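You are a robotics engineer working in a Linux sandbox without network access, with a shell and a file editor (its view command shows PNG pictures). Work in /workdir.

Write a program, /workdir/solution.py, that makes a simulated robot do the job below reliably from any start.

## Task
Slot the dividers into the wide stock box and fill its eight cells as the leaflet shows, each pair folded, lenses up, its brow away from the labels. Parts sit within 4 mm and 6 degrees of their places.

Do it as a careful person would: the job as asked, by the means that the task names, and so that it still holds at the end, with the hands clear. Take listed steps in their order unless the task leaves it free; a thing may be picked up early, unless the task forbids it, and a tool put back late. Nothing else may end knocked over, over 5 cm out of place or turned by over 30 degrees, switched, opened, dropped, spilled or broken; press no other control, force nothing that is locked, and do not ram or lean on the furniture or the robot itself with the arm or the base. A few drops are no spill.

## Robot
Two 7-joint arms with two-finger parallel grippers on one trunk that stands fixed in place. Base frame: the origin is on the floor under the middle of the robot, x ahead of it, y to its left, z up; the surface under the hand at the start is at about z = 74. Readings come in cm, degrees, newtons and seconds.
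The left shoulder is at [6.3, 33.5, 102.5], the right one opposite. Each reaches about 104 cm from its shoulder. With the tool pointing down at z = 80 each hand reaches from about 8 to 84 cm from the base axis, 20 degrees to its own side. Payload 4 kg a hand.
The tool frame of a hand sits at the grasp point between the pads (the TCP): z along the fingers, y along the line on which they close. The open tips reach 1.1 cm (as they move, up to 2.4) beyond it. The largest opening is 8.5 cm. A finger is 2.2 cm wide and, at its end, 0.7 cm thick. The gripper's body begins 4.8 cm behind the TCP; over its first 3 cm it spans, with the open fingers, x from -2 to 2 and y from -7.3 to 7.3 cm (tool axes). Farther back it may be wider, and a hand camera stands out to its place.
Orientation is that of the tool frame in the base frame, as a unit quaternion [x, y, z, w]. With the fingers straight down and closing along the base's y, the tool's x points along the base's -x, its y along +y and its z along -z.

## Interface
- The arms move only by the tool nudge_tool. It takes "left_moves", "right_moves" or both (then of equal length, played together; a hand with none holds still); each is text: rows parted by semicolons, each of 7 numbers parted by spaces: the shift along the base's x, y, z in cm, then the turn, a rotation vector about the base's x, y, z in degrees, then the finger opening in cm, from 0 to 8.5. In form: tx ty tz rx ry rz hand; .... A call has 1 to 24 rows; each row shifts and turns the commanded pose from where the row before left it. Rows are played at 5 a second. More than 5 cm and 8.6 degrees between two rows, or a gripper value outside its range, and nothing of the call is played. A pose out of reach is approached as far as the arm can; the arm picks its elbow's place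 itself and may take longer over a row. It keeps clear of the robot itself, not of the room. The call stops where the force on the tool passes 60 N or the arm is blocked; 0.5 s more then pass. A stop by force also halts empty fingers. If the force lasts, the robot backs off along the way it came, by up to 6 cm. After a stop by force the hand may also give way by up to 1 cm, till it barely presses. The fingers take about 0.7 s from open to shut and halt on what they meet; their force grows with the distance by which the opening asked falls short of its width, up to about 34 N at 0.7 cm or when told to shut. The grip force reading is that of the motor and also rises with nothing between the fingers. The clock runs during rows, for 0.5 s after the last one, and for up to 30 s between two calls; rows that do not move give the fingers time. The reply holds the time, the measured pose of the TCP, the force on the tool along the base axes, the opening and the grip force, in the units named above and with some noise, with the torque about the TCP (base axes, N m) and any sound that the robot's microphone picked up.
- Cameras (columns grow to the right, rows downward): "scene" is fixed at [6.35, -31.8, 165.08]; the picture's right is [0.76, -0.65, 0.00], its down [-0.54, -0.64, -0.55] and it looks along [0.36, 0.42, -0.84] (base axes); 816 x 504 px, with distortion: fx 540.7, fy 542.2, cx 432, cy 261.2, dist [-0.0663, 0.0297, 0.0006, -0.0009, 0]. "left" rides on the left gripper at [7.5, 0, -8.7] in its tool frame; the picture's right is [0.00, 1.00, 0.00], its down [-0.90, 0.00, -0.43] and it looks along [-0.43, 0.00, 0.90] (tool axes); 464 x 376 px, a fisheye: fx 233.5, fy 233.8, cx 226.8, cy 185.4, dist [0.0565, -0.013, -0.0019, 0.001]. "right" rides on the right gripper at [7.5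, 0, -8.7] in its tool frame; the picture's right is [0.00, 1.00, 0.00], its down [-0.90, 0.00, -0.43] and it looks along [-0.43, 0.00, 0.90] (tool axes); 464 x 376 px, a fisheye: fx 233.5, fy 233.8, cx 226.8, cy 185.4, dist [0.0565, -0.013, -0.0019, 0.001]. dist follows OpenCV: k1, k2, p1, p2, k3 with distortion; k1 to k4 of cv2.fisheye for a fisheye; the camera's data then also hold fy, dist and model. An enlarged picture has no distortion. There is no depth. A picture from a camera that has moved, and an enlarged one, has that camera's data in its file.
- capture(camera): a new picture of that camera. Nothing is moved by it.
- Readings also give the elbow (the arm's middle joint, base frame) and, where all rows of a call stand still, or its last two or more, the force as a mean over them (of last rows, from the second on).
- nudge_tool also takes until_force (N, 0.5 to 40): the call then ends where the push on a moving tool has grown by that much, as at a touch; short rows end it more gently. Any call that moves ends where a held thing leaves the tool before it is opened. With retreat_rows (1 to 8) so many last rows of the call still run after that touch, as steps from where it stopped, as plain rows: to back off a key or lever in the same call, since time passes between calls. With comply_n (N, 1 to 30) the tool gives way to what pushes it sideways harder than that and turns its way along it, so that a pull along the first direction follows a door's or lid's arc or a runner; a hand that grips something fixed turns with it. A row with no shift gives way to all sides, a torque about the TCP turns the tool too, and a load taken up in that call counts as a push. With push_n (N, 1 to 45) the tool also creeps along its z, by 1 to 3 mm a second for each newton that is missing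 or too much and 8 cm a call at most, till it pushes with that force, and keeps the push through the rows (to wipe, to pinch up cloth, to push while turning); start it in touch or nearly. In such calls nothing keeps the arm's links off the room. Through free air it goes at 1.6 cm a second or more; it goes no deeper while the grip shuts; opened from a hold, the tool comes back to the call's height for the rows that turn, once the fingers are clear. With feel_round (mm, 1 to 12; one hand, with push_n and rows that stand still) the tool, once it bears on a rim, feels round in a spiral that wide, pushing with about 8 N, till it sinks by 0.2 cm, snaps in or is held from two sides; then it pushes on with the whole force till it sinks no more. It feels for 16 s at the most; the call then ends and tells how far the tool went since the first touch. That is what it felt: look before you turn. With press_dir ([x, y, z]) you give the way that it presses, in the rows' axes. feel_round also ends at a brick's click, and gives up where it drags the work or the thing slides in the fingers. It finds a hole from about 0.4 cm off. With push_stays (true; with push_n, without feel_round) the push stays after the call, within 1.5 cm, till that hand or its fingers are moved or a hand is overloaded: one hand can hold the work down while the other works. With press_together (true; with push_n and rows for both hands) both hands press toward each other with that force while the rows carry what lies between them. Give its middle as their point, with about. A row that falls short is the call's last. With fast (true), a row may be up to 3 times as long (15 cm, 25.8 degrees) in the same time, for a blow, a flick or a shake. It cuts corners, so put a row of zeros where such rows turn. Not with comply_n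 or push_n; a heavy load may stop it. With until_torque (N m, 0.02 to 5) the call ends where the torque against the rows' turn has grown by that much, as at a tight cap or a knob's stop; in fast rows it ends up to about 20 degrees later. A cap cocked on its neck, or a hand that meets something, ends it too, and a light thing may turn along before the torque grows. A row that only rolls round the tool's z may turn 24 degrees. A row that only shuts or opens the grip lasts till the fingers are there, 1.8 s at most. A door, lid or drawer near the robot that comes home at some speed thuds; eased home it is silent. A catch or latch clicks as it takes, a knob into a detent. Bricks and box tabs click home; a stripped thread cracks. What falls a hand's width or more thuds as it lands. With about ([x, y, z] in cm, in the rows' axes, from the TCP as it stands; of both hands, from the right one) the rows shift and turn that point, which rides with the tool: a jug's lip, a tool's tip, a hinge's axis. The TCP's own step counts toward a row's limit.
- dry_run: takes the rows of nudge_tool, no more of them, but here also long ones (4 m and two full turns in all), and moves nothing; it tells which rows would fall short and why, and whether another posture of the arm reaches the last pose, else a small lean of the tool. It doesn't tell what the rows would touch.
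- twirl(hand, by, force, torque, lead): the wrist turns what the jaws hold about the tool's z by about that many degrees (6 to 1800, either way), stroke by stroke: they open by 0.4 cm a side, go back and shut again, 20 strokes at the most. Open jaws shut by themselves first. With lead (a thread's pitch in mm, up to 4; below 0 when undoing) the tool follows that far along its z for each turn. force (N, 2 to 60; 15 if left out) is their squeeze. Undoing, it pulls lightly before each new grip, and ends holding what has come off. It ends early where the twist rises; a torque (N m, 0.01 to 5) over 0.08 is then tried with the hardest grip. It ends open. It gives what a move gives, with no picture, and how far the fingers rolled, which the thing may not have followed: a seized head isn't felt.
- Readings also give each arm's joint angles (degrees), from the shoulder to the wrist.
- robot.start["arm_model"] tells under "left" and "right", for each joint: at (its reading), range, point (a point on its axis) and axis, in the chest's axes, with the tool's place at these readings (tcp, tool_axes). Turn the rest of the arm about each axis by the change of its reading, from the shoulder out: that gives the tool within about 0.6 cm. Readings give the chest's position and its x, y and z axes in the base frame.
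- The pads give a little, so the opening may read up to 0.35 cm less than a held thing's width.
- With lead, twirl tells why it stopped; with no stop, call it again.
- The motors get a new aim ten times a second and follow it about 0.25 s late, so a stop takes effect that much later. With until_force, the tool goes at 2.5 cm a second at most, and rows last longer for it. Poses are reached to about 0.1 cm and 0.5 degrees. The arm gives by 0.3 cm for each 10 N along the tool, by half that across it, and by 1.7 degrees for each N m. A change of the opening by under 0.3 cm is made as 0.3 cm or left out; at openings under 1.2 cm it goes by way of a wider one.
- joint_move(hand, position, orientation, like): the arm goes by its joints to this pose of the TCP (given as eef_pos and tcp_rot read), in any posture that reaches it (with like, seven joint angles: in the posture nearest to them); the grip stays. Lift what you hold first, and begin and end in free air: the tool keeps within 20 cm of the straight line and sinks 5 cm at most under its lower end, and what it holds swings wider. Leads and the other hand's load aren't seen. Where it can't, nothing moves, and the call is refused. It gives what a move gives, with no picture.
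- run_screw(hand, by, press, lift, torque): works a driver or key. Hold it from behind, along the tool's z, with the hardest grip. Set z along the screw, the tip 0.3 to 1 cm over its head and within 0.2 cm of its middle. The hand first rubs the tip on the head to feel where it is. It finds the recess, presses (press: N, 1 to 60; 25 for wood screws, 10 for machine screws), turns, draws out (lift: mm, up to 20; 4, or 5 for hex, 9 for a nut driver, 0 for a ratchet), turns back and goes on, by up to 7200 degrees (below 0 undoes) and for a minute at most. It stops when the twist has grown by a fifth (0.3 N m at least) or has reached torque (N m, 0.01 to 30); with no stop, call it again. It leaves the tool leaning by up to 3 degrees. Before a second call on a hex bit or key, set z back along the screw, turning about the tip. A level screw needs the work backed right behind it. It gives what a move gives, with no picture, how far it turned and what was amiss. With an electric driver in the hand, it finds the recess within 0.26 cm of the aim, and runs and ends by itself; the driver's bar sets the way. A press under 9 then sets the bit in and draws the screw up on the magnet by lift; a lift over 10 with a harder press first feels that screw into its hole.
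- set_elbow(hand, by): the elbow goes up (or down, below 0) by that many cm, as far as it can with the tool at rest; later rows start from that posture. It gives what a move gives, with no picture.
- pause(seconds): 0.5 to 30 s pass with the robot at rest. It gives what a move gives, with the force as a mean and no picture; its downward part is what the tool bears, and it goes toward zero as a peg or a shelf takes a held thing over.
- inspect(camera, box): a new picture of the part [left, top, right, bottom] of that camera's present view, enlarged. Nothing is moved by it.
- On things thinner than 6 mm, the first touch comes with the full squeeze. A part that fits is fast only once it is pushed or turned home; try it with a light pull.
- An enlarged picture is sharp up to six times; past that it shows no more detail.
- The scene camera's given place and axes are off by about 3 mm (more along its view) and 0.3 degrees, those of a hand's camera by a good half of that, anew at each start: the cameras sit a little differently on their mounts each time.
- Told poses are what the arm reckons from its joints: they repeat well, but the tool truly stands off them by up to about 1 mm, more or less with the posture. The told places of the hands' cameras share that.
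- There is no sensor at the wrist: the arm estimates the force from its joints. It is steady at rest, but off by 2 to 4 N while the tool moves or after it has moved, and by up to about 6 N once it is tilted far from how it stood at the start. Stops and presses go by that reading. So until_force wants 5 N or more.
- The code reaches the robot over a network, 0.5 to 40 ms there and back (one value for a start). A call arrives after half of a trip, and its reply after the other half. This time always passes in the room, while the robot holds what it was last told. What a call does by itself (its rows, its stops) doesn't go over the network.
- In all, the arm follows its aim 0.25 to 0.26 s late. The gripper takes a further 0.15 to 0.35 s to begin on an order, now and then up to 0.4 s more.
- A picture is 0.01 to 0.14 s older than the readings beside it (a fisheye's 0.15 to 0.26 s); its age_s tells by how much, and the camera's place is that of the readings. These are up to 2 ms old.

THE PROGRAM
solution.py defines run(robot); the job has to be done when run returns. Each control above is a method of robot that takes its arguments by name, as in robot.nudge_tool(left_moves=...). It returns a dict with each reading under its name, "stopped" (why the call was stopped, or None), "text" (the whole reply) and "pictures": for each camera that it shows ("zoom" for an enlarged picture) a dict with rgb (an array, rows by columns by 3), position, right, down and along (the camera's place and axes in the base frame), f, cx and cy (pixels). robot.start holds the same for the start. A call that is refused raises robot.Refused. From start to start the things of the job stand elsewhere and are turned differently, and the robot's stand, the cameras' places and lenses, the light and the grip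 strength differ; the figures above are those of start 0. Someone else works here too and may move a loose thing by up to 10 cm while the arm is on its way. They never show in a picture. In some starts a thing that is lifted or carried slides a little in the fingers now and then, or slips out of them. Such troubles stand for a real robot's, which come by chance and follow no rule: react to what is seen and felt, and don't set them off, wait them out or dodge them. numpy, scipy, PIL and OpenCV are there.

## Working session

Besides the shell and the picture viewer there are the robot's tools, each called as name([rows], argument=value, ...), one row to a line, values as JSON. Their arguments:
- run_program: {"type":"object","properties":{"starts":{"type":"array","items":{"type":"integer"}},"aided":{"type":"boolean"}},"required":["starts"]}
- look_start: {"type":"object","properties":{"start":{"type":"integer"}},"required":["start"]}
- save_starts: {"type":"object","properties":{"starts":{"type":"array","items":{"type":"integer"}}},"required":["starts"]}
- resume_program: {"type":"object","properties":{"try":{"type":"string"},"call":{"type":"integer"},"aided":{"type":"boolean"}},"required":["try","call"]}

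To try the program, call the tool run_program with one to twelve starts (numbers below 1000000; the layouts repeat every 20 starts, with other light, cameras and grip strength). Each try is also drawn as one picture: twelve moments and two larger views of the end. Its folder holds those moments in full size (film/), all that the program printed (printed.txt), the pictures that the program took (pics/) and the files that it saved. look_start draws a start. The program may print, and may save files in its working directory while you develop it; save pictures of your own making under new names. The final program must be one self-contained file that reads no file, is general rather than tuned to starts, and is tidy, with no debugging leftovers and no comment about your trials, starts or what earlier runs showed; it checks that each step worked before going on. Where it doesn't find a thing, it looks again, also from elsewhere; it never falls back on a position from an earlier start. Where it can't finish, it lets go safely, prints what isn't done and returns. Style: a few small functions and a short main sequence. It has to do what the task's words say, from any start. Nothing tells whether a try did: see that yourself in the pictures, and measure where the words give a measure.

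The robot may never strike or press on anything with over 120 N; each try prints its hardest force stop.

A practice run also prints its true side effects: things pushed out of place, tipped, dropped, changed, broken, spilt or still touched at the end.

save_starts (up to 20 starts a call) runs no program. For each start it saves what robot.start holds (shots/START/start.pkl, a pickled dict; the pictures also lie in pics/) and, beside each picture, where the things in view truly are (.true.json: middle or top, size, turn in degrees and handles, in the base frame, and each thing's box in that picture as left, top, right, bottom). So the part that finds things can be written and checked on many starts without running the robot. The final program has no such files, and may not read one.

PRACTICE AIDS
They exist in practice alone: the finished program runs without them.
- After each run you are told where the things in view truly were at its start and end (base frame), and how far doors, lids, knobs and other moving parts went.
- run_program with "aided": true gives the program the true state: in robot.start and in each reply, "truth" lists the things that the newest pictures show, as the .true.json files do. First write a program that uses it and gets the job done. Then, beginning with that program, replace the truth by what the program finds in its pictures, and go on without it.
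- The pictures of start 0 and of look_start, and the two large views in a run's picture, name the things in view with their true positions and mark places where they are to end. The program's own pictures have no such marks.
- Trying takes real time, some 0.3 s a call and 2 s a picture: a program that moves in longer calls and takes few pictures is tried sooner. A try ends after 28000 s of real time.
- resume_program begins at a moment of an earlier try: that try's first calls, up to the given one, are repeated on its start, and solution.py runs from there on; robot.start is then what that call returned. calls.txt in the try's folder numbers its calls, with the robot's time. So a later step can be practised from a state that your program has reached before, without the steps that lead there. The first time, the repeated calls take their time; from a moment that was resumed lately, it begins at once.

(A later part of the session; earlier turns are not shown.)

View /workdir/runs/002_start1/pics/000_scene.png

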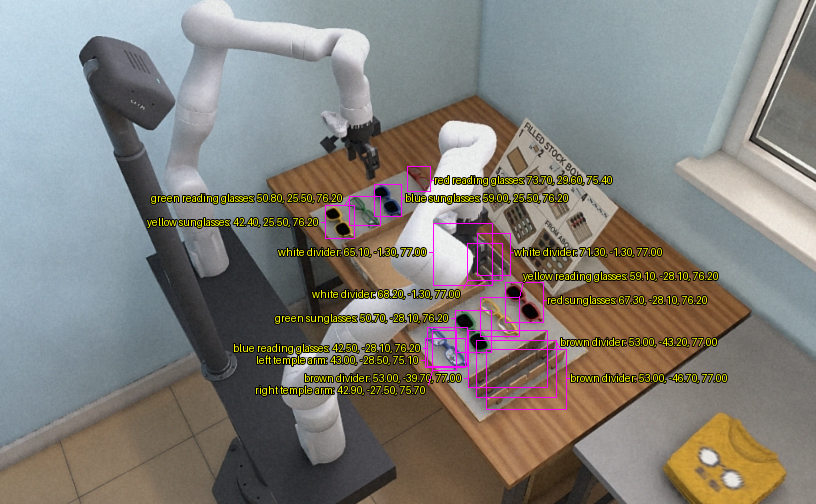

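```bash
cd /workdir; cat > /tmp/ls.py <<'E'
import json,pickle
for s in range(20):
    th={}
    d=pickle.load(open(f'shots/{s}/start.pkl','rb'))
    print('=====',s,d['left_eef_pos'],d['right_eef_pos'],d['pictures']['scene']['position'],d['pictures']['scene']['rgb'].shape,d['pictures']['left']['rgb'].shape, d['pictures']['left']['f'])
    for c in ['scene','left','right']:
        for t in json.load(open(f'shots/{s}/pics/000_{c}.true.json'))['things']:
            t.pop('box',None)
            th[(t['name'],tuple(t['centre']))]=t
    for k in sorted(th):
        t=th[k]
        print('  ',*[f'{v}' for a,v in t.items()])
E
python3 /tmp/ls.py
```

```text
===== 0 [50.82, 39.98, 101.81] [53.47, -9.35, 100.48] [  6.35 -31.8  165.08] (504, 816, 3) (376, 464, 3) 233.5
   blue reading glasses [37.5, -13.1, 76.2] [13.7, 3.5, 1.6] -85.0 5 [74.8, 77.5]
   blue sunglasses [54.0, 40.5, 76.2] [13.7, 4.4, 1.6] -96.0 5 [74.8, 77.6]
   brown divider [48.0, -31.7, 77.0] [23.9, 0.3, 4.2] 0.0 0 [74.9, 79.1]
   brown divider [48.0, -28.2, 77.0] [23.9, 0.3, 4.2] 0.0 0 [74.9, 79.1]
   brown divider [48.0, -24.7, 77.0] [23.9, 0.3, 4.2] 0.0 0 [74.9, 79.1]
   green reading glasses [45.8, 40.5, 76.2] [13.7, 3.5, 1.6] -88.0 5 [74.8, 77.5]
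   green sunglasses [45.7, -13.1, 76.2] [13.7, 4.4, 1.6] -96.0 5 [74.8, 77.6]
   left temple arm [54.6, -13.5, 75.1] turns [1.0, 0.03, 0.04] [55.4, -19.7, 75.1] 85.0 [85.0, 0.0]
   red reading glasses [62.4, 40.5, 76.2] [13.7, 3.5, 1.6] -85.0 5 [74.8, 77.5]
   red sunglasses [62.3, -13.1, 76.2] [13.7, 4.4, 1.6] -94.0 5 [74.8, 77.6]
   right temple arm [54.6, -12.5, 75.7] turns [-1.0, -0.03, -0.04] [54.9, -6.3, 76.3] 87.6 [88.0, 0.0]
   white divider [60.1, 13.7, 77.0] [32.9, 0.3, 4.2] -90.0 0 [74.9, 79.1]
   white divider [63.2, 13.7, 77.0] [32.9, 0.3, 4.2] -90.0 0 [74.9, 79.1]
   white divider [66.3, 13.7, 77.0] [32.9, 0.3, 4.2] -90.0 0 [74.9, 79.1]
   yellow reading glasses [54.1, -13.1, 76.2] [13.7, 3.5, 1.6] -88.0 5 [74.8, 77.5]
   yellow sunglasses [37.4, 40.5, 76.2] [13.7, 4.4, 1.6] -94.0 5 [74.8, 77.6]
===== 1 [44.47, 11.46, 106.01] [47.62, -26.18, 104.74] [ -14.24 -103.76  211.23] (504, 816, 3) (376, 464, 3) 233.5
   blue reading glasses [42.5, -28.1, 76.2] [13.7, 3.5, 1.6] -85.0 5 [74.8, 77.5]
   blue sunglasses [59.0, 25.5, 76.2] [13.7, 4.4, 1.6] -96.0 5 [74.8, 77.6]
   brown divider [53.0, -46.7, 77.0] [23.9, 0.3, 4.2] 0.0 0 [74.9, 79.1]
   brown divider [53.0, -43.2, 77.0] [23.9, 0.3, 4.2] 0.0 0 [74.9, 79.1]
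   brown divider [53.0, -39.7, 77.0] [23.9, 0.3, 4.2] 0.0 0 [74.9, 79.1]
   green reading glasses [50.8, 25.5, 76.2] [13.7, 3.5, 1.6] -88.0 5 [74.8, 77.5]
   green sunglasses [50.7, -28.1, 76.2] [13.7, 4.4, 1.6] -96.0 5 [74.8, 77.6]
   left temple arm [43.0, -28.5, 75.1] turns [1.0, 0.09, 0.04] [44.1, -34.6, 75.1] 85.0 [85.0, 0.0]
   red reading glasses [73.7, 29.6, 75.4] [13.7, 3.5, 1.6] 81.0 6 [73.9, 76.8]
   red sunglasses [67.3, -28.1, 76.2] [13.7, 4.4, 1.6] -94.0 5 [74.8, 77.6]
   right temple arm [42.9, -27.5, 75.7] turns [-1.0, -0.09, -0.04] [42.9, -21.3, 76.3] 87.6 [88.0, 0.0]
   white divider [65.1, -1.3, 77.0] [32.9, 0.3, 4.2] -90.0 0 [74.9, 79.1]
   white divider [68.2, -1.3, 77.0] [32.9, 0.3, 4.2] -90.0 0 [74.9, 79.1]
   white divider [71.3, -1.3, 77.0] [32.9, 0.3, 4.2] -90.0 0 [74.9, 79.1]
   yellow reading glasses [59.1, -28.1, 76.2] [13.7, 3.5, 1.6] -88.0 5 [74.8, 77.5]
   yellow sunglasses [42.4, 25.5, 76.2] [13.7, 4.4, 1.6] -94.0 5 [74.8, 77.6]
===== 2 [48.89, 23.73, 101.43] [43.65, -14.43, 107.97] [ 13.62 -71.08 145.57] (504, 816, 3) (376, 464, 3) 233.5
   blue reading glasses [27.5, -23.1, 76.2] [13.7, 3.5, 1.6] -85.0 5 [74.8, 77.5]
   blue sunglasses [44.0, 30.5, 76.2] [13.7, 4.4, 1.6] -96.0 5 [74.8, 77.6]
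   brown divider [38.0, -41.7, 77.0] [23.9, 0.3, 4.2] 0.0 0 [74.9, 79.1]
   brown divider [38.0, -38.2, 77.0] [23.9, 0.3, 4.2] 0.0 0 [74.9, 79.1]
   brown divider [38.0, -34.7, 77.0] [23.9, 0.3, 4.2] 0.0 0 [74.9, 79.1]
   green reading glasses [35.8, 30.5, 76.2] [13.7, 3.5, 1.6] -88.0 5 [74.8, 77.5]
   green sunglasses [35.7, -23.1, 76.2] [13.7, 4.4, 1.6] -96.0 5 [74.8, 77.6]
   left temple arm [52.9, 30.1, 75.1] turns [1.0, 0.09, 0.04] [54.0, 24.0, 75.1] 85.0 [85.0, 0.0]
   red reading glasses [52.4, 30.5, 76.2] [13.7, 3.5, 1.6] -85.0 5 [74.8, 77.5]
   red sunglasses [52.3, -23.1, 76.2] [13.7, 4.4, 1.6] -94.0 5 [74.8, 77.6]
   right temple arm [52.8, 31.1, 75.7] turns [-1.0, -0.09, -0.04] [52.8, 37.3, 76.3] 87.6 [88.0, 0.0]
   white divider [50.1, 3.7, 77.0] [32.9, 0.3, 4.2] -90.0 0 [74.9, 79.1]
   white divider [53.2, 3.7, 77.0] [32.9, 0.3, 4.2] -90.0 0 [74.9, 79.1]
   white divider [56.3, 3.7, 77.0] [32.9, 0.3, 4.2] -90.0 0 [74.9, 79.1]
   yellow reading glasses [44.1, -23.1, 76.2] [13.7, 3.5, 1.6] -88.0 5 [74.8, 77.5]
   yellow sunglasses [27.4, 30.5, 76.2] [13.7, 4.4, 1.6] -94.0 5 [74.8, 77.6]
===== 3 [42.66, 17.15, 108.47] [41.0, -20.88, 109.19] [ 13.39  -2.35 180.34] (504, 816, 3) (376, 464, 3) 233.5
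   blue reading glasses [27.5, -28.1, 76.2] [13.7, 3.5, 1.6] -85.0 5 [74.8, 77.5]
   blue sunglasses [44.0, 25.5, 76.2] [13.7, 4.4, 1.6] -96.0 5 [74.8, 77.6]
   brown divider [38.0, -46.7, 77.0] [23.9, 0.3, 4.2] 0.0 0 [74.9, 79.1]
   brown divider [38.0, -43.2, 77.0] [23.9, 0.3, 4.2] 0.0 0 [74.9, 79.1]
   brown divider [38.0, -39.7, 77.0] [23.9, 0.3, 4.2] 0.0 0 [74.9, 79.1]
   green reading glasses [35.8, 25.5, 76.2] [13.7, 3.5, 1.6] -88.0 5 [74.8, 77.5]
   green sunglasses [35.7, -28.1, 76.2] [13.7, 4.4, 1.6] -96.0 5 [74.8, 77.6]
   red reading glasses [52.4, 25.5, 76.2] [13.7, 3.5, 1.6] -85.0 5 [74.8, 77.5]
   red sunglasses [52.3, -28.1, 76.2] [13.7, 4.4, 1.6] -94.0 5 [74.8, 77.6]
   right temple arm [36.3, 26.1, 75.7] turns [-1.0, -0.03, -0.04] [36.6, 32.3, 76.3] 87.6 [88.0, 0.0]
   right temple arm [44.6, -27.5, 75.7] turns [-1.0, -0.03, -0.04] [44.9, -21.3, 76.3] 87.6 [88.0, 0.0]
   white divider [50.1, -1.3, 77.0] [32.9, 0.3, 4.2] -90.0 0 [74.9, 79.1]
   white divider [53.2, -1.3, 77.0] [32.9, 0.3, 4.2] -90.0 0 [74.9, 79.1]
   white divider [56.3, -1.3, 77.0] [32.9, 0.3, 4.2] -90.0 0 [74.9, 79.1]
   yellow reading glasses [44.1, -28.1, 76.2] [13.7, 3.5, 1.6] -88.0 5 [74.8, 77.5]
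   yellow sunglasses [27.4, 25.5, 76.2] [13.7, 4.4, 1.6] -94.0 5 [74.8, 77.6]
===== 4 [49.08, 23.4, 99.87] [53.14, -24.67, 100.8] [ 24.33  -1.28 184.46] (504, 816, 3) (376, 464, 3) 233.5
   blue reading glasses [42.2, -30.2, 76.2] [13.7, 3.5, 1.6] -73.0 5 [74.8, 77.5]
   blue sunglasses [47.2, 25.6, 76.2] [13.7, 4.4, 1.6] -84.0 5 [74.8, 77.6]
   brown divider [54.9, -39.4, 77.0] [23.9, 0.3, 4.2] 12.0 0 [74.9, 79.1]
   brown divider [55.6, -42.8, 77.0] [23.9, 0.3, 4.2] 12.0 0 [74.9, 79.1]
   brown divider [56.4, -46.3, 77.0] [23.9, 0.3, 4.2] 12.0 0 [74.9, 79.1]
   green reading glasses [39.2, 23.9, 76.2] [13.7, 3.5, 1.6] -76.0 5 [74.8, 77.5]
   green sunglasses [50.3, -28.5, 76.2] [13.7, 4.4, 1.6] -84.0 5 [74.8, 77.6]
   red reading glasses [69.5, 32.3, 75.3] [13.7, 3.5, 1.6] -138.0 5 [73.9, 76.6]
   red sunglasses [66.5, -25.1, 76.2] [13.7, 4.4, 1.6] -82.0 5 [74.8, 77.6]
   right temple arm [48.0, 26.2, 75.7] turns [-0.99, -0.1, -0.04] [47.9, 32.4, 76.3] 87.6 [88.0, 0.0]
   right temple arm [58.8, -26.1, 75.7] turns [-0.97, -0.24, -0.04] [57.8, -20.0, 76.3] 87.6 [88.0, 0.0]
   white divider [58.8, 0.7, 77.0] [32.9, 0.3, 4.2] -78.0 0 [74.9, 79.1]
   white divider [61.8, 1.3, 77.0] [32.9, 0.3, 4.2] -78.0 0 [74.9, 79.1]
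   white divider [64.8, 2.0, 77.0] [32.9, 0.3, 4.2] -78.0 0 [74.9, 79.1]
   yellow reading glasses [58.4, -26.8, 76.2] [13.7, 3.5, 1.6] -76.0 5 [74.8, 77.5]
   yellow sunglasses [31.0, 22.2, 76.2] [13.7, 4.4, 1.6] -82.0 5 [74.8, 77.6]
===== 5 [45.09, 9.08, 109.78] [47.21, -26.98, 102.54] [  14.46 -109.72  161.79] (504, 816, 3) (376, 464, 3) 233.5
   blue reading glasses [42.5, -33.1, 76.2] [13.7, 3.5, 1.6] -85.0 5 [74.8, 77.5]
   blue sunglasses [59.0, 20.5, 76.2] [13.7, 4.4, 1.6] -96.0 5 [74.8, 77.6]
   brown divider [53.0, -51.7, 77.0] [23.9, 0.3, 4.2] 0.0 0 [74.9, 79.1]
   brown divider [53.0, -48.2, 77.0] [23.9, 0.3, 4.2] 0.0 0 [74.9, 79.1]
   brown divider [53.0, -44.7, 77.0] [23.9, 0.3, 4.2] 0.0 0 [74.9, 79.1]
   green reading glasses [50.8, 20.5, 76.2] [13.7, 3.5, 1.6] -88.0 5 [74.8, 77.5]
   green sunglasses [50.7, -33.1, 76.2] [13.7, 4.4, 1.6] -96.0 5 [74.8, 77.6]
   left temple arm [43.0, -33.5, 75.1] turns [1.0, 0.09, 0.04] [44.1, -39.6, 75.1] 85.0 [85.0, 0.0]
   red reading glasses [67.4, 20.5, 76.2] [13.7, 3.5, 1.6] -85.0 5 [74.8, 77.5]
   red sunglasses [67.3, -33.1, 76.2] [13.7, 4.4, 1.6] -94.0 5 [74.8, 77.6]
   right temple arm [42.9, -32.5, 75.7] turns [-1.0, -0.09, -0.04] [42.9, -26.3, 76.3] 87.6 [88.0, 0.0]
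   white divider [65.1, -6.3, 77.0] [32.9, 0.3, 4.2] -90.0 0 [74.9, 79.1]
   white divider [68.2, -6.3, 77.0] [32.9, 0.3, 4.2] -90.0 0 [74.9, 79.1]
   white divider [71.3, -6.3, 77.0] [32.9, 0.3, 4.2] -90.0 0 [74.9, 79.1]
   yellow reading glasses [59.1, -33.1, 76.2] [13.7, 3.5, 1.6] -88.0 5 [74.8, 77.5]
   yellow sunglasses [42.4, 20.5, 76.2] [13.7, 4.4, 1.6] -94.0 5 [74.8, 77.6]
===== 6 [48.76, 23.98, 103.91] [44.27, -12.5, 107.51] [ 22.6  -93.97 178.34] (504, 816, 3) (376, 464, 3) 233.5
   blue reading glasses [37.5, -23.1, 76.2] [13.7, 3.5, 1.6] -85.0 5 [74.8, 77.5]
   blue sunglasses [54.0, 30.5, 76.2] [13.7, 4.4, 1.6] -96.0 5 [74.8, 77.6]
   brown divider [48.0, -41.7, 77.0] [23.9, 0.3, 4.2] 0.0 0 [74.9, 79.1]
   brown divider [48.0, -38.2, 77.0] [23.9, 0.3, 4.2] 0.0 0 [74.9, 79.1]
   brown divider [48.0, -34.7, 77.0] [23.9, 0.3, 4.2] 0.0 0 [74.9, 79.1]
   green reading glasses [45.8, 30.5, 76.2] [13.7, 3.5, 1.6] -88.0 5 [74.8, 77.5]
   green sunglasses [45.7, -23.1, 76.2] [13.7, 4.4, 1.6] -96.0 5 [74.8, 77.6]
   left temple arm [46.3, 30.1, 75.1] turns [1.0, 0.03, 0.04] [47.1, 23.9, 75.1] 85.0 [85.0, 0.0]
   red reading glasses [62.4, 30.5, 76.2] [13.7, 3.5, 1.6] -85.0 5 [74.8, 77.5]
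   red sunglasses [62.3, -23.1, 76.2] [13.7, 4.4, 1.6] -94.0 5 [74.8, 77.6]
   right temple arm [46.3, 31.1, 75.7] turns [-1.0, -0.03, -0.04] [46.6, 37.3, 76.3] 87.6 [88.0, 0.0]
   white divider [60.1, 3.7, 77.0] [32.9, 0.3, 4.2] -90.0 0 [74.9, 79.1]
   white divider [63.2, 3.7, 77.0] [32.9, 0.3, 4.2] -90.0 0 [74.9, 79.1]
   white divider [66.3, 3.7, 77.0] [32.9, 0.3, 4.2] -90.0 0 [74.9, 79.1]
   yellow reading glasses [54.1, -23.1, 76.2] [13.7, 3.5, 1.6] -88.0 5 [74.8, 77.5]
   yellow sunglasses [37.4, 30.5, 76.2] [13.7, 4.4, 1.6] -94.0 5 [74.8, 77.6]
===== 7 [46.08, 28.81, 107.36] [52.97, -12.09, 100.64] [ 21.11   7.07 179.18] (504, 816, 3) (376, 464, 3) 233.5
   blue reading glasses [37.5, -18.1, 76.2] [13.7, 3.5, 1.6] -85.0 5 [74.8, 77.5]
   blue sunglasses [54.0, 35.5, 76.2] [13.7, 4.4, 1.6] -96.0 5 [74.8, 77.6]
   brown divider [48.0, -36.7, 77.0] [23.9, 0.3, 4.2] 0.0 0 [74.9, 79.1]
   brown divider [48.0, -33.2, 77.0] [23.9, 0.3, 4.2] 0.0 0 [74.9, 79.1]
   brown divider [48.0, -29.7, 77.0] [23.9, 0.3, 4.2] 0.0 0 [74.9, 79.1]
   green reading glasses [45.8, 35.5, 76.2] [13.7, 3.5, 1.6] -88.0 5 [74.8, 77.5]
   green sunglasses [45.7, -18.1, 76.2] [13.7, 4.4, 1.6] -96.0 5 [74.8, 77.6]
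   left temple arm [54.6, -18.5, 75.1] turns [1.0, 0.03, 0.04] [55.4, -24.7, 75.1] 85.0 [85.0, 0.0]
   red reading glasses [62.4, 35.5, 76.2] [13.7, 3.5, 1.6] -85.0 5 [74.8, 77.5]
   red sunglasses [62.3, -18.1, 76.2] [13.7, 4.4, 1.6] -94.0 5 [74.8, 77.6]
   right temple arm [54.6, -17.5, 75.7] turns [-1.0, -0.03, -0.04] [54.9, -11.3, 76.3] 87.6 [88.0, 0.0]
   white divider [60.1, 8.7, 77.0] [32.9, 0.3, 4.2] -90.0 0 [74.9, 79.1]
   white divider [63.2, 8.7, 77.0] [32.9, 0.3, 4.2] -90.0 0 [74.9, 79.1]
   white divider [66.3, 8.7, 77.0] [32.9, 0.3, 4.2] -90.0 0 [74.9, 79.1]
   yellow reading glasses [54.1, -18.1, 76.2] [13.7, 3.5, 1.6] -88.0 5 [74.8, 77.5]
   yellow sunglasses [37.4, 35.5, 76.2] [13.7, 4.4, 1.6] -94.0 5 [74.8, 77.6]
===== 8 [46.34, 28.51, 106.43] [44.67, -10.96, 105.51] [ 19.75 -62.42 150.04] (504, 816, 3) (376, 464, 3) 233.5
   blue reading glasses [37.5, -18.1, 76.2] [13.7, 3.5, 1.6] -85.0 5 [74.8, 77.5]
   blue sunglasses [54.0, 35.5, 76.2] [13.7, 4.4, 1.6] -96.0 5 [74.8, 77.6]
   brown divider [48.0, -36.7, 77.0] [23.9, 0.3, 4.2] 0.0 0 [74.9, 79.1]
   brown divider [48.0, -33.2, 77.0] [23.9, 0.3, 4.2] 0.0 0 [74.9, 79.1]
   brown divider [48.0, -29.7, 77.0] [23.9, 0.3, 4.2] 0.0 0 [74.9, 79.1]
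   green reading glasses [45.8, 35.5, 76.2] [13.7, 3.5, 1.6] -88.0 5 [74.8, 77.5]
   green sunglasses [45.7, -18.1, 76.2] [13.7, 4.4, 1.6] -96.0 5 [74.8, 77.6]
   left temple arm [46.5, -18.6, 75.1] turns [0.99, -0.11, 0.04] [46.4, -24.8, 75.1] 85.0 [85.0, 0.0]
   red reading glasses [62.4, 35.5, 76.2] [13.7, 3.5, 1.6] -85.0 5 [74.8, 77.5]
   red sunglasses [62.3, -18.1, 76.2] [13.7, 4.4, 1.6] -94.0 5 [74.8, 77.6]
   right temple arm [37.9, -17.5, 75.7] turns [-1.0, -0.09, -0.04] [37.9, -11.3, 76.3] 87.6 [88.0, 0.0]
   white divider [60.1, 8.7, 77.0] [32.9, 0.3, 4.2] -90.0 0 [74.9, 79.1]
   white divider [63.2, 8.7, 77.0] [32.9, 0.3, 4.2] -90.0 0 [74.9, 79.1]
   white divider [66.3, 8.7, 77.0] [32.9, 0.3, 4.2] -90.0 0 [74.9, 79.1]
   yellow reading glasses [54.1, -18.1, 76.2] [13.7, 3.5, 1.6] -88.0 5 [74.8, 77.5]
   yellow sunglasses [37.4, 35.5, 76.2] [13.7, 4.4, 1.6] -94.0 5 [74.8, 77.6]
===== 9 [50.45, 20.15, 101.71] [46.77, -27.64, 102.3] [ 32.43 -77.6  145.21] (504, 816, 3) (376, 464, 3) 233.5
   blue reading glasses [42.5, -28.1, 76.2] [13.7, 3.5, 1.6] -85.0 5 [74.8, 77.5]
   blue sunglasses [59.0, 25.5, 76.2] [13.7, 4.4, 1.6] -96.0 5 [74.8, 77.6]
   brown divider [53.0, -46.7, 77.0] [23.9, 0.3, 4.2] 0.0 0 [74.9, 79.1]
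   brown divider [53.0, -43.2, 77.0] [23.9, 0.3, 4.2] 0.0 0 [74.9, 79.1]
   brown divider [53.0, -39.7, 77.0] [23.9, 0.3, 4.2] 0.0 0 [74.9, 79.1]
   green reading glasses [50.8, 25.5, 76.2] [13.7, 3.5, 1.6] -88.0 5 [74.8, 77.5]
   green sunglasses [50.7, -28.1, 76.2] [13.7, 4.4, 1.6] -96.0 5 [74.8, 77.6]
   red reading glasses [67.4, 25.5, 76.2] [13.7, 3.5, 1.6] -85.0 5 [74.8, 77.5]
   red sunglasses [67.3, -28.1, 76.2] [13.7, 4.4, 1.6] -94.0 5 [74.8, 77.6]
   right temple arm [42.9, -27.5, 75.7] turns [-1.0, -0.09, -0.04] [42.9, -21.3, 76.3] 87.6 [88.0, 0.0]
   right temple arm [51.3, 26.1, 75.7] turns [-1.0, -0.03, -0.04] [51.6, 32.3, 76.3] 87.6 [88.0, 0.0]
   white divider [65.1, -1.3, 77.0] [32.9, 0.3, 4.2] -90.0 0 [74.9, 79.1]
   white divider [68.2, -1.3, 77.0] [32.9, 0.3, 4.2] -90.0 0 [74.9, 79.1]
   white divider [71.3, -1.3, 77.0] [32.9, 0.3, 4.2] -90.0 0 [74.9, 79.1]
   yellow reading glasses [59.1, -28.1, 76.2] [13.7, 3.5, 1.6] -88.0 5 [74.8, 77.5]
   yellow sunglasses [42.4, 25.5, 76.2] [13.7, 4.4, 1.6] -94.0 5 [74.8, 77.6]
===== 10 [43.7, 14.31, 105.91] [54.87, -30.33, 99.11] [ -14.68 -119.55  195.49] (504, 816, 3) (376, 464, 3) 233.5
   blue reading glasses [37.5, -28.1, 76.2] [13.7, 3.5, 1.6] -85.0 5 [74.8, 77.5]
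   blue sunglasses [54.0, 25.5, 76.2] [13.7, 4.4, 1.6] -96.0 5 [74.8, 77.6]
   brown divider [48.0, -46.7, 77.0] [23.9, 0.3, 4.2] 0.0 0 [74.9, 79.1]
   brown divider [48.0, -43.2, 77.0] [23.9, 0.3, 4.2] 0.0 0 [74.9, 79.1]
   brown divider [48.0, -39.7, 77.0] [23.9, 0.3, 4.2] 0.0 0 [74.9, 79.1]
   green reading glasses [45.8, 25.5, 76.2] [13.7, 3.5, 1.6] -88.0 5 [74.8, 77.5]
   green sunglasses [45.7, -28.1, 76.2] [13.7, 4.4, 1.6] -96.0 5 [74.8, 77.6]
   left temple arm [54.6, -28.5, 75.1] turns [1.0, 0.03, 0.04] [55.4, -34.7, 75.1] 85.0 [85.0, 0.0]
   red reading glasses [71.9, 25.0, 75.3] [13.7, 3.5, 1.6] 37.0 5 [73.9, 76.6]
   red sunglasses [62.3, -28.1, 76.2] [13.7, 4.4, 1.6] -94.0 5 [74.8, 77.6]
   right temple arm [54.6, -27.5, 75.7] turns [-1.0, -0.03, -0.04] [54.9, -21.3, 76.3] 87.6 [88.0, 0.0]
   white divider [60.1, -1.3, 77.0] [32.9, 0.3, 4.2] -90.0 0 [74.9, 79.1]
   white divider [63.2, -1.3, 77.0] [32.9, 0.3, 4.2] -90.0 0 [74.9, 79.1]
   white divider [66.3, -1.3, 77.0] [32.9, 0.3, 4.2] -90.0 0 [74.9, 79.1]
   yellow reading glasses [54.1, -28.1, 76.2] [13.7, 3.5, 1.6] -88.0 5 [74.8, 77.5]
   yellow sunglasses [37.4, 25.5, 76.2] [13.7, 4.4, 1.6] -94.0 5 [74.8, 77.6]
===== 11 [47.98, 33.06, 104.33] [44.66, -11.04, 105.17] [ 21.95 -45.84 154.77] (504, 816, 3) (376, 464, 3) 233.5
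   blue reading glasses [47.5, -13.1, 76.2] [13.7, 3.5, 1.6] -85.0 5 [74.8, 77.5]
   blue sunglasses [64.0, 40.5, 76.2] [13.7, 4.4, 1.6] -96.0 5 [74.8, 77.6]
   brown divider [58.0, -31.7, 77.0] [23.9, 0.3, 4.2] 0.0 0 [74.9, 79.1]
   brown divider [58.0, -28.2, 77.0] [23.9, 0.3, 4.2] 0.0 0 [74.9, 79.1]
   brown divider [58.0, -24.7, 77.0] [23.9, 0.3, 4.2] 0.0 0 [74.9, 79.1]
   green reading glasses [55.8, 40.5, 76.2] [13.7, 3.5, 1.6] -88.0 5 [74.8, 77.5]
   green sunglasses [55.7, -13.1, 76.2] [13.7, 4.4, 1.6] -96.0 5 [74.8, 77.6]
   left temple arm [48.0, -13.5, 75.1] turns [1.0, 0.09, 0.04] [49.1, -19.6, 75.1] 85.0 [85.0, 0.0]
   red reading glasses [82.7, 38.0, 75.3] [13.7, 3.5, 1.6] 11.0 5 [73.9, 76.6]
   red sunglasses [72.3, -13.1, 76.2] [13.7, 4.4, 1.6] -94.0 5 [74.8, 77.6]
   right temple arm [47.9, -12.5, 75.7] turns [-1.0, -0.09, -0.04] [47.9, -6.3, 76.3] 87.6 [88.0, 0.0]
   white divider [70.1, 13.7, 77.0] [32.9, 0.3, 4.2] -90.0 0 [74.9, 79.1]
   white divider [73.2, 13.7, 77.0] [32.9, 0.3, 4.2] -90.0 0 [74.9, 79.1]
   white divider [76.3, 13.7, 77.0] [32.9, 0.3, 4.2] -90.0 0 [74.9, 79.1]
   yellow reading glasses [64.1, -13.1, 76.2] [13.7, 3.5, 1.6] -88.0 5 [74.8, 77.5]
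   yellow sunglasses [47.4, 40.5, 76.2] [13.7, 4.4, 1.6] -94.0 5 [74.8, 77.6]
===== 12 [54.06, 31.64, 99.51] [51.33, -17.8, 103.03] [ 20.97   8.24 180.94] (504, 816, 3) (376, 464, 3) 233.5
   blue reading glasses [32.5, -23.1, 76.2] [13.7, 3.5, 1.6] -85.0 5 [74.8, 77.5]
   blue sunglasses [49.0, 30.5, 76.2] [13.7, 4.4, 1.6] -96.0 5 [74.8, 77.6]
   brown divider [43.0, -41.7, 77.0] [23.9, 0.3, 4.2] 0.0 0 [74.9, 79.1]
   brown divider [43.0, -38.2, 77.0] [23.9, 0.3, 4.2] 0.0 0 [74.9, 79.1]
   brown divider [43.0, -34.7, 77.0] [23.9, 0.3, 4.2] 0.0 0 [74.9, 79.1]
   green reading glasses [40.8, 30.5, 76.2] [13.7, 3.5, 1.6] -88.0 5 [74.8, 77.5]
   green sunglasses [40.7, -23.1, 76.2] [13.7, 4.4, 1.6] -96.0 5 [74.8, 77.6]
   left temple arm [57.9, 30.1, 75.1] turns [1.0, 0.09, 0.04] [59.0, 24.0, 75.1] 85.0 [85.0, 0.0]
   red reading glasses [57.4, 30.5, 76.2] [13.7, 3.5, 1.6] -85.0 5 [74.8, 77.5]
   red sunglasses [57.3, -23.1, 76.2] [13.7, 4.4, 1.6] -94.0 5 [74.8, 77.6]
   right temple arm [57.8, 31.1, 75.7] turns [-1.0, -0.09, -0.04] [57.8, 37.3, 76.3] 87.6 [88.0, 0.0]
   white divider [55.1, 3.7, 77.0] [32.9, 0.3, 4.2] -90.0 0 [74.9, 79.1]
   white divider [58.2, 3.7, 77.0] [32.9, 0.3, 4.2] -90.0 0 [74.9, 79.1]
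   white divider [61.3, 3.7, 77.0] [32.9, 0.3, 4.2] -90.0 0 [74.9, 79.1]
   yellow reading glasses [49.1, -23.1, 76.2] [13.7, 3.5, 1.6] -88.0 5 [74.8, 77.5]
   yellow sunglasses [32.4, 30.5, 76.2] [13.7, 4.4, 1.6] -94.0 5 [74.8, 77.6]
===== 13 [44.48, 11.58, 108.73] [50.08, -21.01, 104.31] [ 34.19 -61.22 163.95] (504, 816, 3) (376, 464, 3) 233.5
   blue reading glasses [37.5, -28.1, 76.2] [13.7, 3.5, 1.6] -85.0 5 [74.8, 77.5]
   blue sunglasses [54.0, 25.5, 76.2] [13.7, 4.4, 1.6] -96.0 5 [74.8, 77.6]
   brown divider [48.0, -46.7, 77.0] [23.9, 0.3, 4.2] 0.0 0 [74.9, 79.1]
   brown divider [48.0, -43.2, 77.0] [23.9, 0.3, 4.2] 0.0 0 [74.9, 79.1]
   brown divider [48.0, -39.7, 77.0] [23.9, 0.3, 4.2] 0.0 0 [74.9, 79.1]
   green reading glasses [45.8, 25.5, 76.2] [13.7, 3.5, 1.6] -88.0 5 [74.8, 77.5]
   green sunglasses [45.7, -28.1, 76.2] [13.7, 4.4, 1.6] -96.0 5 [74.8, 77.6]
   left temple arm [54.6, -28.5, 75.1] turns [1.0, 0.03, 0.04] [55.4, -34.7, 75.1] 85.0 [85.0, 0.0]
   red reading glasses [62.4, 25.5, 76.2] [13.7, 3.5, 1.6] -85.0 5 [74.8, 77.5]
   red sunglasses [62.3, -28.1, 76.2] [13.7, 4.4, 1.6] -94.0 5 [74.8, 77.6]
   right temple arm [54.6, -27.5, 75.7] turns [-1.0, -0.03, -0.04] [54.9, -21.3, 76.3] 87.6 [88.0, 0.0]
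   white divider [60.1, -1.3, 77.0] [32.9, 0.3, 4.2] -90.0 0 [74.9, 79.1]
   white divider [63.2, -1.3, 77.0] [32.9, 0.3, 4.2] -90.0 0 [74.9, 79.1]
   white divider [66.3, -1.3, 77.0] [32.9, 0.3, 4.2] -90.0 0 [74.9, 79.1]
   yellow reading glasses [54.1, -28.1, 76.2] [13.7, 3.5, 1.6] -88.0 5 [74.8, 77.5]
   yellow sunglasses [37.4, 25.5, 76.2] [13.7, 4.4, 1.6] -94.0 5 [74.8, 77.6]
===== 14 [42.44, 17.76, 109.81] [49.07, -23.4, 99.88] [  4.05  -3.32 176.95] (504, 816, 3) (376, 464, 3) 233.5
   blue reading glasses [27.5, -23.1, 76.2] [13.7, 3.5, 1.6] -85.0 5 [74.8, 77.5]
   blue sunglasses [44.0, 30.5, 76.2] [13.7, 4.4, 1.6] -96.0 5 [74.8, 77.6]
   brown divider [38.0, -41.7, 77.0] [23.9, 0.3, 4.2] 0.0 0 [74.9, 79.1]
   brown divider [38.0, -38.2, 77.0] [23.9, 0.3, 4.2] 0.0 0 [74.9, 79.1]
   brown divider [38.0, -34.7, 77.0] [23.9, 0.3, 4.2] 0.0 0 [74.9, 79.1]
   green reading glasses [35.8, 30.5, 76.2] [13.7, 3.5, 1.6] -88.0 5 [74.8, 77.5]
   green sunglasses [35.7, -23.1, 76.2] [13.7, 4.4, 1.6] -96.0 5 [74.8, 77.6]
   left temple arm [53.1, -23.6, 75.1] turns [1.0, -0.07, 0.04] [53.2, -29.8, 75.1] 85.0 [85.0, 0.0]
   red reading glasses [52.4, 30.5, 76.2] [13.7, 3.5, 1.6] -85.0 5 [74.8, 77.5]
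   red sunglasses [52.3, -23.1, 76.2] [13.7, 4.4, 1.6] -94.0 5 [74.8, 77.6]
   right temple arm [44.6, -22.5, 75.7] turns [-1.0, -0.03, -0.04] [44.9, -16.3, 76.3] 87.6 [88.0, 0.0]
   white divider [50.1, 3.7, 77.0] [32.9, 0.3, 4.2] -90.0 0 [74.9, 79.1]
   white divider [53.2, 3.7, 77.0] [32.9, 0.3, 4.2] -90.0 0 [74.9, 79.1]
   white divider [56.3, 3.7, 77.0] [32.9, 0.3, 4.2] -90.0 0 [74.9, 79.1]
   yellow reading glasses [44.1, -23.1, 76.2] [13.7, 3.5, 1.6] -88.0 5 [74.8, 77.5]
   yellow sunglasses [27.4, 30.5, 76.2] [13.7, 4.4, 1.6] -94.0 5 [74.8, 77.6]
===== 15 [51.5, 17.41, 100.57] [48.09, -25.49, 102.14] [ -6.45  27.57 149.37] (504, 816, 3) (376, 464, 3) 233.5
   blue reading glasses [47.2, -35.2, 76.2] [13.7, 3.5, 1.6] -73.0 5 [74.8, 77.5]
   blue sunglasses [52.2, 20.6, 76.2] [13.7, 4.4, 1.6] -84.0 5 [74.8, 77.6]
   brown divider [59.9, -44.4, 77.0] [23.9, 0.3, 4.2] 12.0 0 [74.9, 79.1]
   brown divider [60.7, -47.8, 77.0] [23.9, 0.3, 4.2] 12.0 0 [74.9, 79.1]
   brown divider [61.4, -51.2, 77.0] [23.9, 0.3, 4.2] 12.0 0 [74.9, 79.1]
   green reading glasses [44.2, 18.9, 76.2] [13.7, 3.5, 1.6] -76.0 5 [74.8, 77.5]
   green sunglasses [55.3, -33.5, 76.2] [13.7, 4.4, 1.6] -84.0 5 [74.8, 77.6]
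   left temple arm [53.1, 20.3, 75.1] turns [0.99, 0.1, 0.04] [54.3, 14.2, 75.1] 85.0 [85.0, 0.0]
   red reading glasses [72.7, 21.4, 75.3] [13.7, 3.5, 1.6] -109.0 5 [73.9, 76.6]
   red sunglasses [71.5, -30.1, 76.2] [13.7, 4.4, 1.6] -82.0 5 [74.8, 77.6]
   right temple arm [53.0, 21.3, 75.7] turns [-0.99, -0.1, -0.04] [52.9, 27.5, 76.3] 87.6 [88.0, 0.0]
   white divider [63.8, -4.3, 77.0] [32.9, 0.3, 4.2] -78.0 0 [74.9, 79.1]
   white divider [66.8, -3.7, 77.0] [32.9, 0.3, 4.2] -78.0 0 [74.9, 79.1]
   white divider [69.8, -3.0, 77.0] [32.9, 0.3, 4.2] -78.0 0 [74.9, 79.1]
   yellow reading glasses [63.4, -31.8, 76.2] [13.7, 3.5, 1.6] -76.0 5 [74.8, 77.5]
   yellow sunglasses [36.0, 17.2, 76.2] [13.7, 4.4, 1.6] -82.0 5 [74.8, 77.6]
===== 16 [51.34, 17.83, 104.64] [49.36, -22.74, 102.01] [ 32.79  26.98 212.48] (504, 816, 3) (376, 464, 3) 233.5
   blue reading glasses [47.5, -23.1, 76.2] [13.7, 3.5, 1.6] -85.0 5 [74.8, 77.5]
   blue sunglasses [64.0, 30.5, 76.2] [13.7, 4.4, 1.6] -96.0 5 [74.8, 77.6]
   brown divider [58.0, -41.7, 77.0] [23.9, 0.3, 4.2] 0.0 0 [74.9, 79.1]
   brown divider [58.0, -38.2, 77.0] [23.9, 0.3, 4.2] 0.0 0 [74.9, 79.1]
   brown divider [58.0, -34.7, 77.0] [23.9, 0.3, 4.2] 0.0 0 [74.9, 79.1]
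   green reading glasses [55.8, 30.5, 76.2] [13.7, 3.5, 1.6] -88.0 5 [74.8, 77.5]
   green sunglasses [55.7, -23.1, 76.2] [13.7, 4.4, 1.6] -96.0 5 [74.8, 77.6]
   left temple arm [48.0, -23.5, 75.1] turns [1.0, 0.09, 0.04] [49.1, -29.6, 75.1] 85.0 [85.0, 0.0]
   red reading glasses [72.4, 30.5, 76.2] [13.7, 3.5, 1.6] -85.0 5 [74.8, 77.5]
   red sunglasses [72.3, -23.1, 76.2] [13.7, 4.4, 1.6] -94.0 5 [74.8, 77.6]
   right temple arm [47.9, -22.5, 75.7] turns [-1.0, -0.09, -0.04] [47.9, -16.3, 76.3] 87.6 [88.0, 0.0]
   white divider [70.1, 3.7, 77.0] [32.9, 0.3, 4.2] -90.0 0 [74.9, 79.1]
   white divider [73.2, 3.7, 77.0] [32.9, 0.3, 4.2] -90.0 0 [74.9, 79.1]
   white divider [76.3, 3.7, 77.0] [32.9, 0.3, 4.2] -90.0 0 [74.9, 79.1]
   yellow reading glasses [64.1, -23.1, 76.2] [13.7, 3.5, 1.6] -88.0 5 [74.8, 77.5]
   yellow sunglasses [47.4, 30.5, 76.2] [13.7, 4.4, 1.6] -94.0 5 [74.8, 77.6]
===== 17 [50.89, 19.02, 101.93] [43.01, -16.24, 108.76] [  2.03 -74.43 138.26] (504, 816, 3) (376, 464, 3) 233.5
   blue reading glasses [37.5, -28.1, 76.2] [13.7, 3.5, 1.6] -85.0 5 [74.8, 77.5]
   blue sunglasses [54.0, 25.5, 76.2] [13.7, 4.4, 1.6] -96.0 5 [74.8, 77.6]
   brown divider [48.0, -46.7, 77.0] [23.9, 0.3, 4.2] 0.0 0 [74.9, 79.1]
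   brown divider [48.0, -43.2, 77.0] [23.9, 0.3, 4.2] 0.0 0 [74.9, 79.1]
   brown divider [48.0, -39.7, 77.0] [23.9, 0.3, 4.2] 0.0 0 [74.9, 79.1]
   green reading glasses [45.8, 25.5, 76.2] [13.7, 3.5, 1.6] -88.0 5 [74.8, 77.5]
   green sunglasses [45.7, -28.1, 76.2] [13.7, 4.4, 1.6] -96.0 5 [74.8, 77.6]
   left temple arm [46.3, 25.1, 75.1] turns [1.0, 0.03, 0.04] [47.1, 18.9, 75.1] 85.0 [85.0, 0.0]
   red reading glasses [71.0, 31.4, 75.5] [13.7, 3.5, 1.6] -104.0 66 [73.5, 77.5]
   red sunglasses [62.3, -28.1, 76.2] [13.7, 4.4, 1.6] -94.0 5 [74.8, 77.6]
   right temple arm [46.3, 26.1, 75.7] turns [-1.0, -0.03, -0.04] [46.6, 32.3, 76.3] 87.6 [88.0, 0.0]
   white divider [60.1, -1.3, 77.0] [32.9, 0.3, 4.2] -90.0 0 [74.9, 79.1]
   white divider [63.2, -1.3, 77.0] [32.9, 0.3, 4.2] -90.0 0 [74.9, 79.1]
   white divider [66.3, -1.3, 77.0] [32.9, 0.3, 4.2] -90.0 0 [74.9, 79.1]
   yellow reading glasses [54.1, -28.1, 76.2] [13.7, 3.5, 1.6] -88.0 5 [74.8, 77.5]
   yellow sunglasses [37.4, 25.5, 76.2] [13.7, 4.4, 1.6] -94.0 5 [74.8, 77.6]
===== 18 [50.9, 36.69, 103.65] [51.85, -16.21, 100.33] [-43.31 -92.59 197.81] (504, 816, 3) (376, 464, 3) 233.5
   blue reading glasses [32.5, -18.1, 76.2] [13.7, 3.5, 1.6] -85.0 5 [74.8, 77.5]
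   blue sunglasses [49.0, 35.5, 76.2] [13.7, 4.4, 1.6] -96.0 5 [74.8, 77.6]
   brown divider [43.0, -36.7, 77.0] [23.9, 0.3, 4.2] 0.0 0 [74.9, 79.1]
   brown divider [43.0, -33.2, 77.0] [23.9, 0.3, 4.2] 0.0 0 [74.9, 79.1]
   brown divider [43.0, -29.7, 77.0] [23.9, 0.3, 4.2] 0.0 0 [74.9, 79.1]
   green reading glasses [40.8, 35.5, 76.2] [13.7, 3.5, 1.6] -88.0 5 [74.8, 77.5]
   green sunglasses [40.7, -18.1, 76.2] [13.7, 4.4, 1.6] -96.0 5 [74.8, 77.6]
   left temple arm [49.6, -18.5, 75.1] turns [1.0, 0.03, 0.04] [50.4, -24.7, 75.1] 85.0 [85.0, 0.0]
   red reading glasses [65.9, 36.5, 75.6] [13.7, 3.5, 1.6] -130.0 7 [74.4, 76.9]
   red sunglasses [57.3, -18.1, 76.2] [13.7, 4.4, 1.6] -94.0 5 [74.8, 77.6]
   right temple arm [49.6, -17.5, 75.7] turns [-1.0, -0.03, -0.04] [49.9, -11.3, 76.3] 87.6 [88.0, 0.0]
   white divider [55.1, 8.7, 77.0] [32.9, 0.3, 4.2] -90.0 0 [74.9, 79.1]
   white divider [58.2, 8.7, 77.0] [32.9, 0.3, 4.2] -90.0 0 [74.9, 79.1]
   white divider [61.3, 8.7, 77.0] [32.9, 0.3, 4.2] -90.0 0 [74.9, 79.1]
   yellow reading glasses [49.1, -18.1, 76.2] [13.7, 3.5, 1.6] -88.0 5 [74.8, 77.5]
   yellow sunglasses [32.4, 35.5, 76.2] [13.7, 4.4, 1.6] -94.0 5 [74.8, 77.6]
===== 19 [47.59, 26.34, 104.98] [52.24, -15.0, 103.32] [ 16.34  39.4  207.69] (504, 816, 3) (376, 464, 3) 233.5
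   blue reading glasses [42.5, -18.1, 76.2] [13.7, 3.5, 1.6] -85.0 5 [74.8, 77.5]
   blue sunglasses [59.0, 35.5, 76.2] [13.7, 4.4, 1.6] -96.0 5 [74.8, 77.6]
   brown divider [53.0, -36.7, 77.0] [23.9, 0.3, 4.2] 0.0 0 [74.9, 79.1]
   brown divider [53.0, -33.2, 77.0] [23.9, 0.3, 4.2] 0.0 0 [74.9, 79.1]
   brown divider [53.0, -29.7, 77.0] [23.9, 0.3, 4.2] 0.0 0 [74.9, 79.1]
   green reading glasses [50.8, 35.5, 76.2] [13.7, 3.5, 1.6] -88.0 5 [74.8, 77.5]
   green sunglasses [50.7, -18.1, 76.2] [13.7, 4.4, 1.6] -96.0 5 [74.8, 77.6]
   red reading glasses [67.4, 35.5, 76.2] [13.7, 3.5, 1.6] -85.0 5 [74.8, 77.5]
   red sunglasses [67.3, -18.1, 76.2] [13.7, 4.4, 1.6] -94.0 5 [74.8, 77.6]
   right temple arm [42.9, -17.5, 75.7] turns [-1.0, -0.09, -0.04] [42.9, -11.3, 76.3] 87.6 [88.0, 0.0]
   right temple arm [59.6, -17.5, 75.7] turns [-1.0, -0.03, -0.04] [59.9, -11.3, 76.3] 87.6 [88.0, 0.0]
   white divider [65.1, 8.7, 77.0] [32.9, 0.3, 4.2] -90.0 0 [74.9, 79.1]
   white divider [68.2, 8.7, 77.0] [32.9, 0.3, 4.2] -90.0 0 [74.9, 79.1]
   white divider [71.3, 8.7, 77.0] [32.9, 0.3, 4.2] -90.0 0 [74.9, 79.1]
   yellow reading glasses [59.1, -18.1, 76.2] [13.7, 3.5, 1.6] -88.0 5 [74.8, 77.5]
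   yellow sunglasses [42.4, 35.5, 76.2] [13.7, 4.4, 1.6] -94.0 5 [74.8, 77.6]
```

```bash
cd /workdir; cat > /tmp/m.py <<'E'
import pickle,numpy as np,cv2
for g in range(4):
    ims=[]
    for s in range(g*6,g*6+6):
        if s>=20: ims.append(np.zeros((504,816,3),np.uint8)); continue
        d=pickle.load(open(f'shots/{s}/start.pkl','rb'))
        im=d['pictures']['scene']['rgb'][:,:,::-1].copy()
        im=cv2.resize(im,(816,504))
        cv2.putText(im,str(s),(10,30),0,1,(0,0,255),2)
        ims.append(im)
    cv2.imwrite(f'/tmp/m{g}.png',np.vstack([np.hstack(ims[i:i+2]) for i in (0,2,4)]))
E
python3 /tmp/m.py
```

```text
(no output)
```

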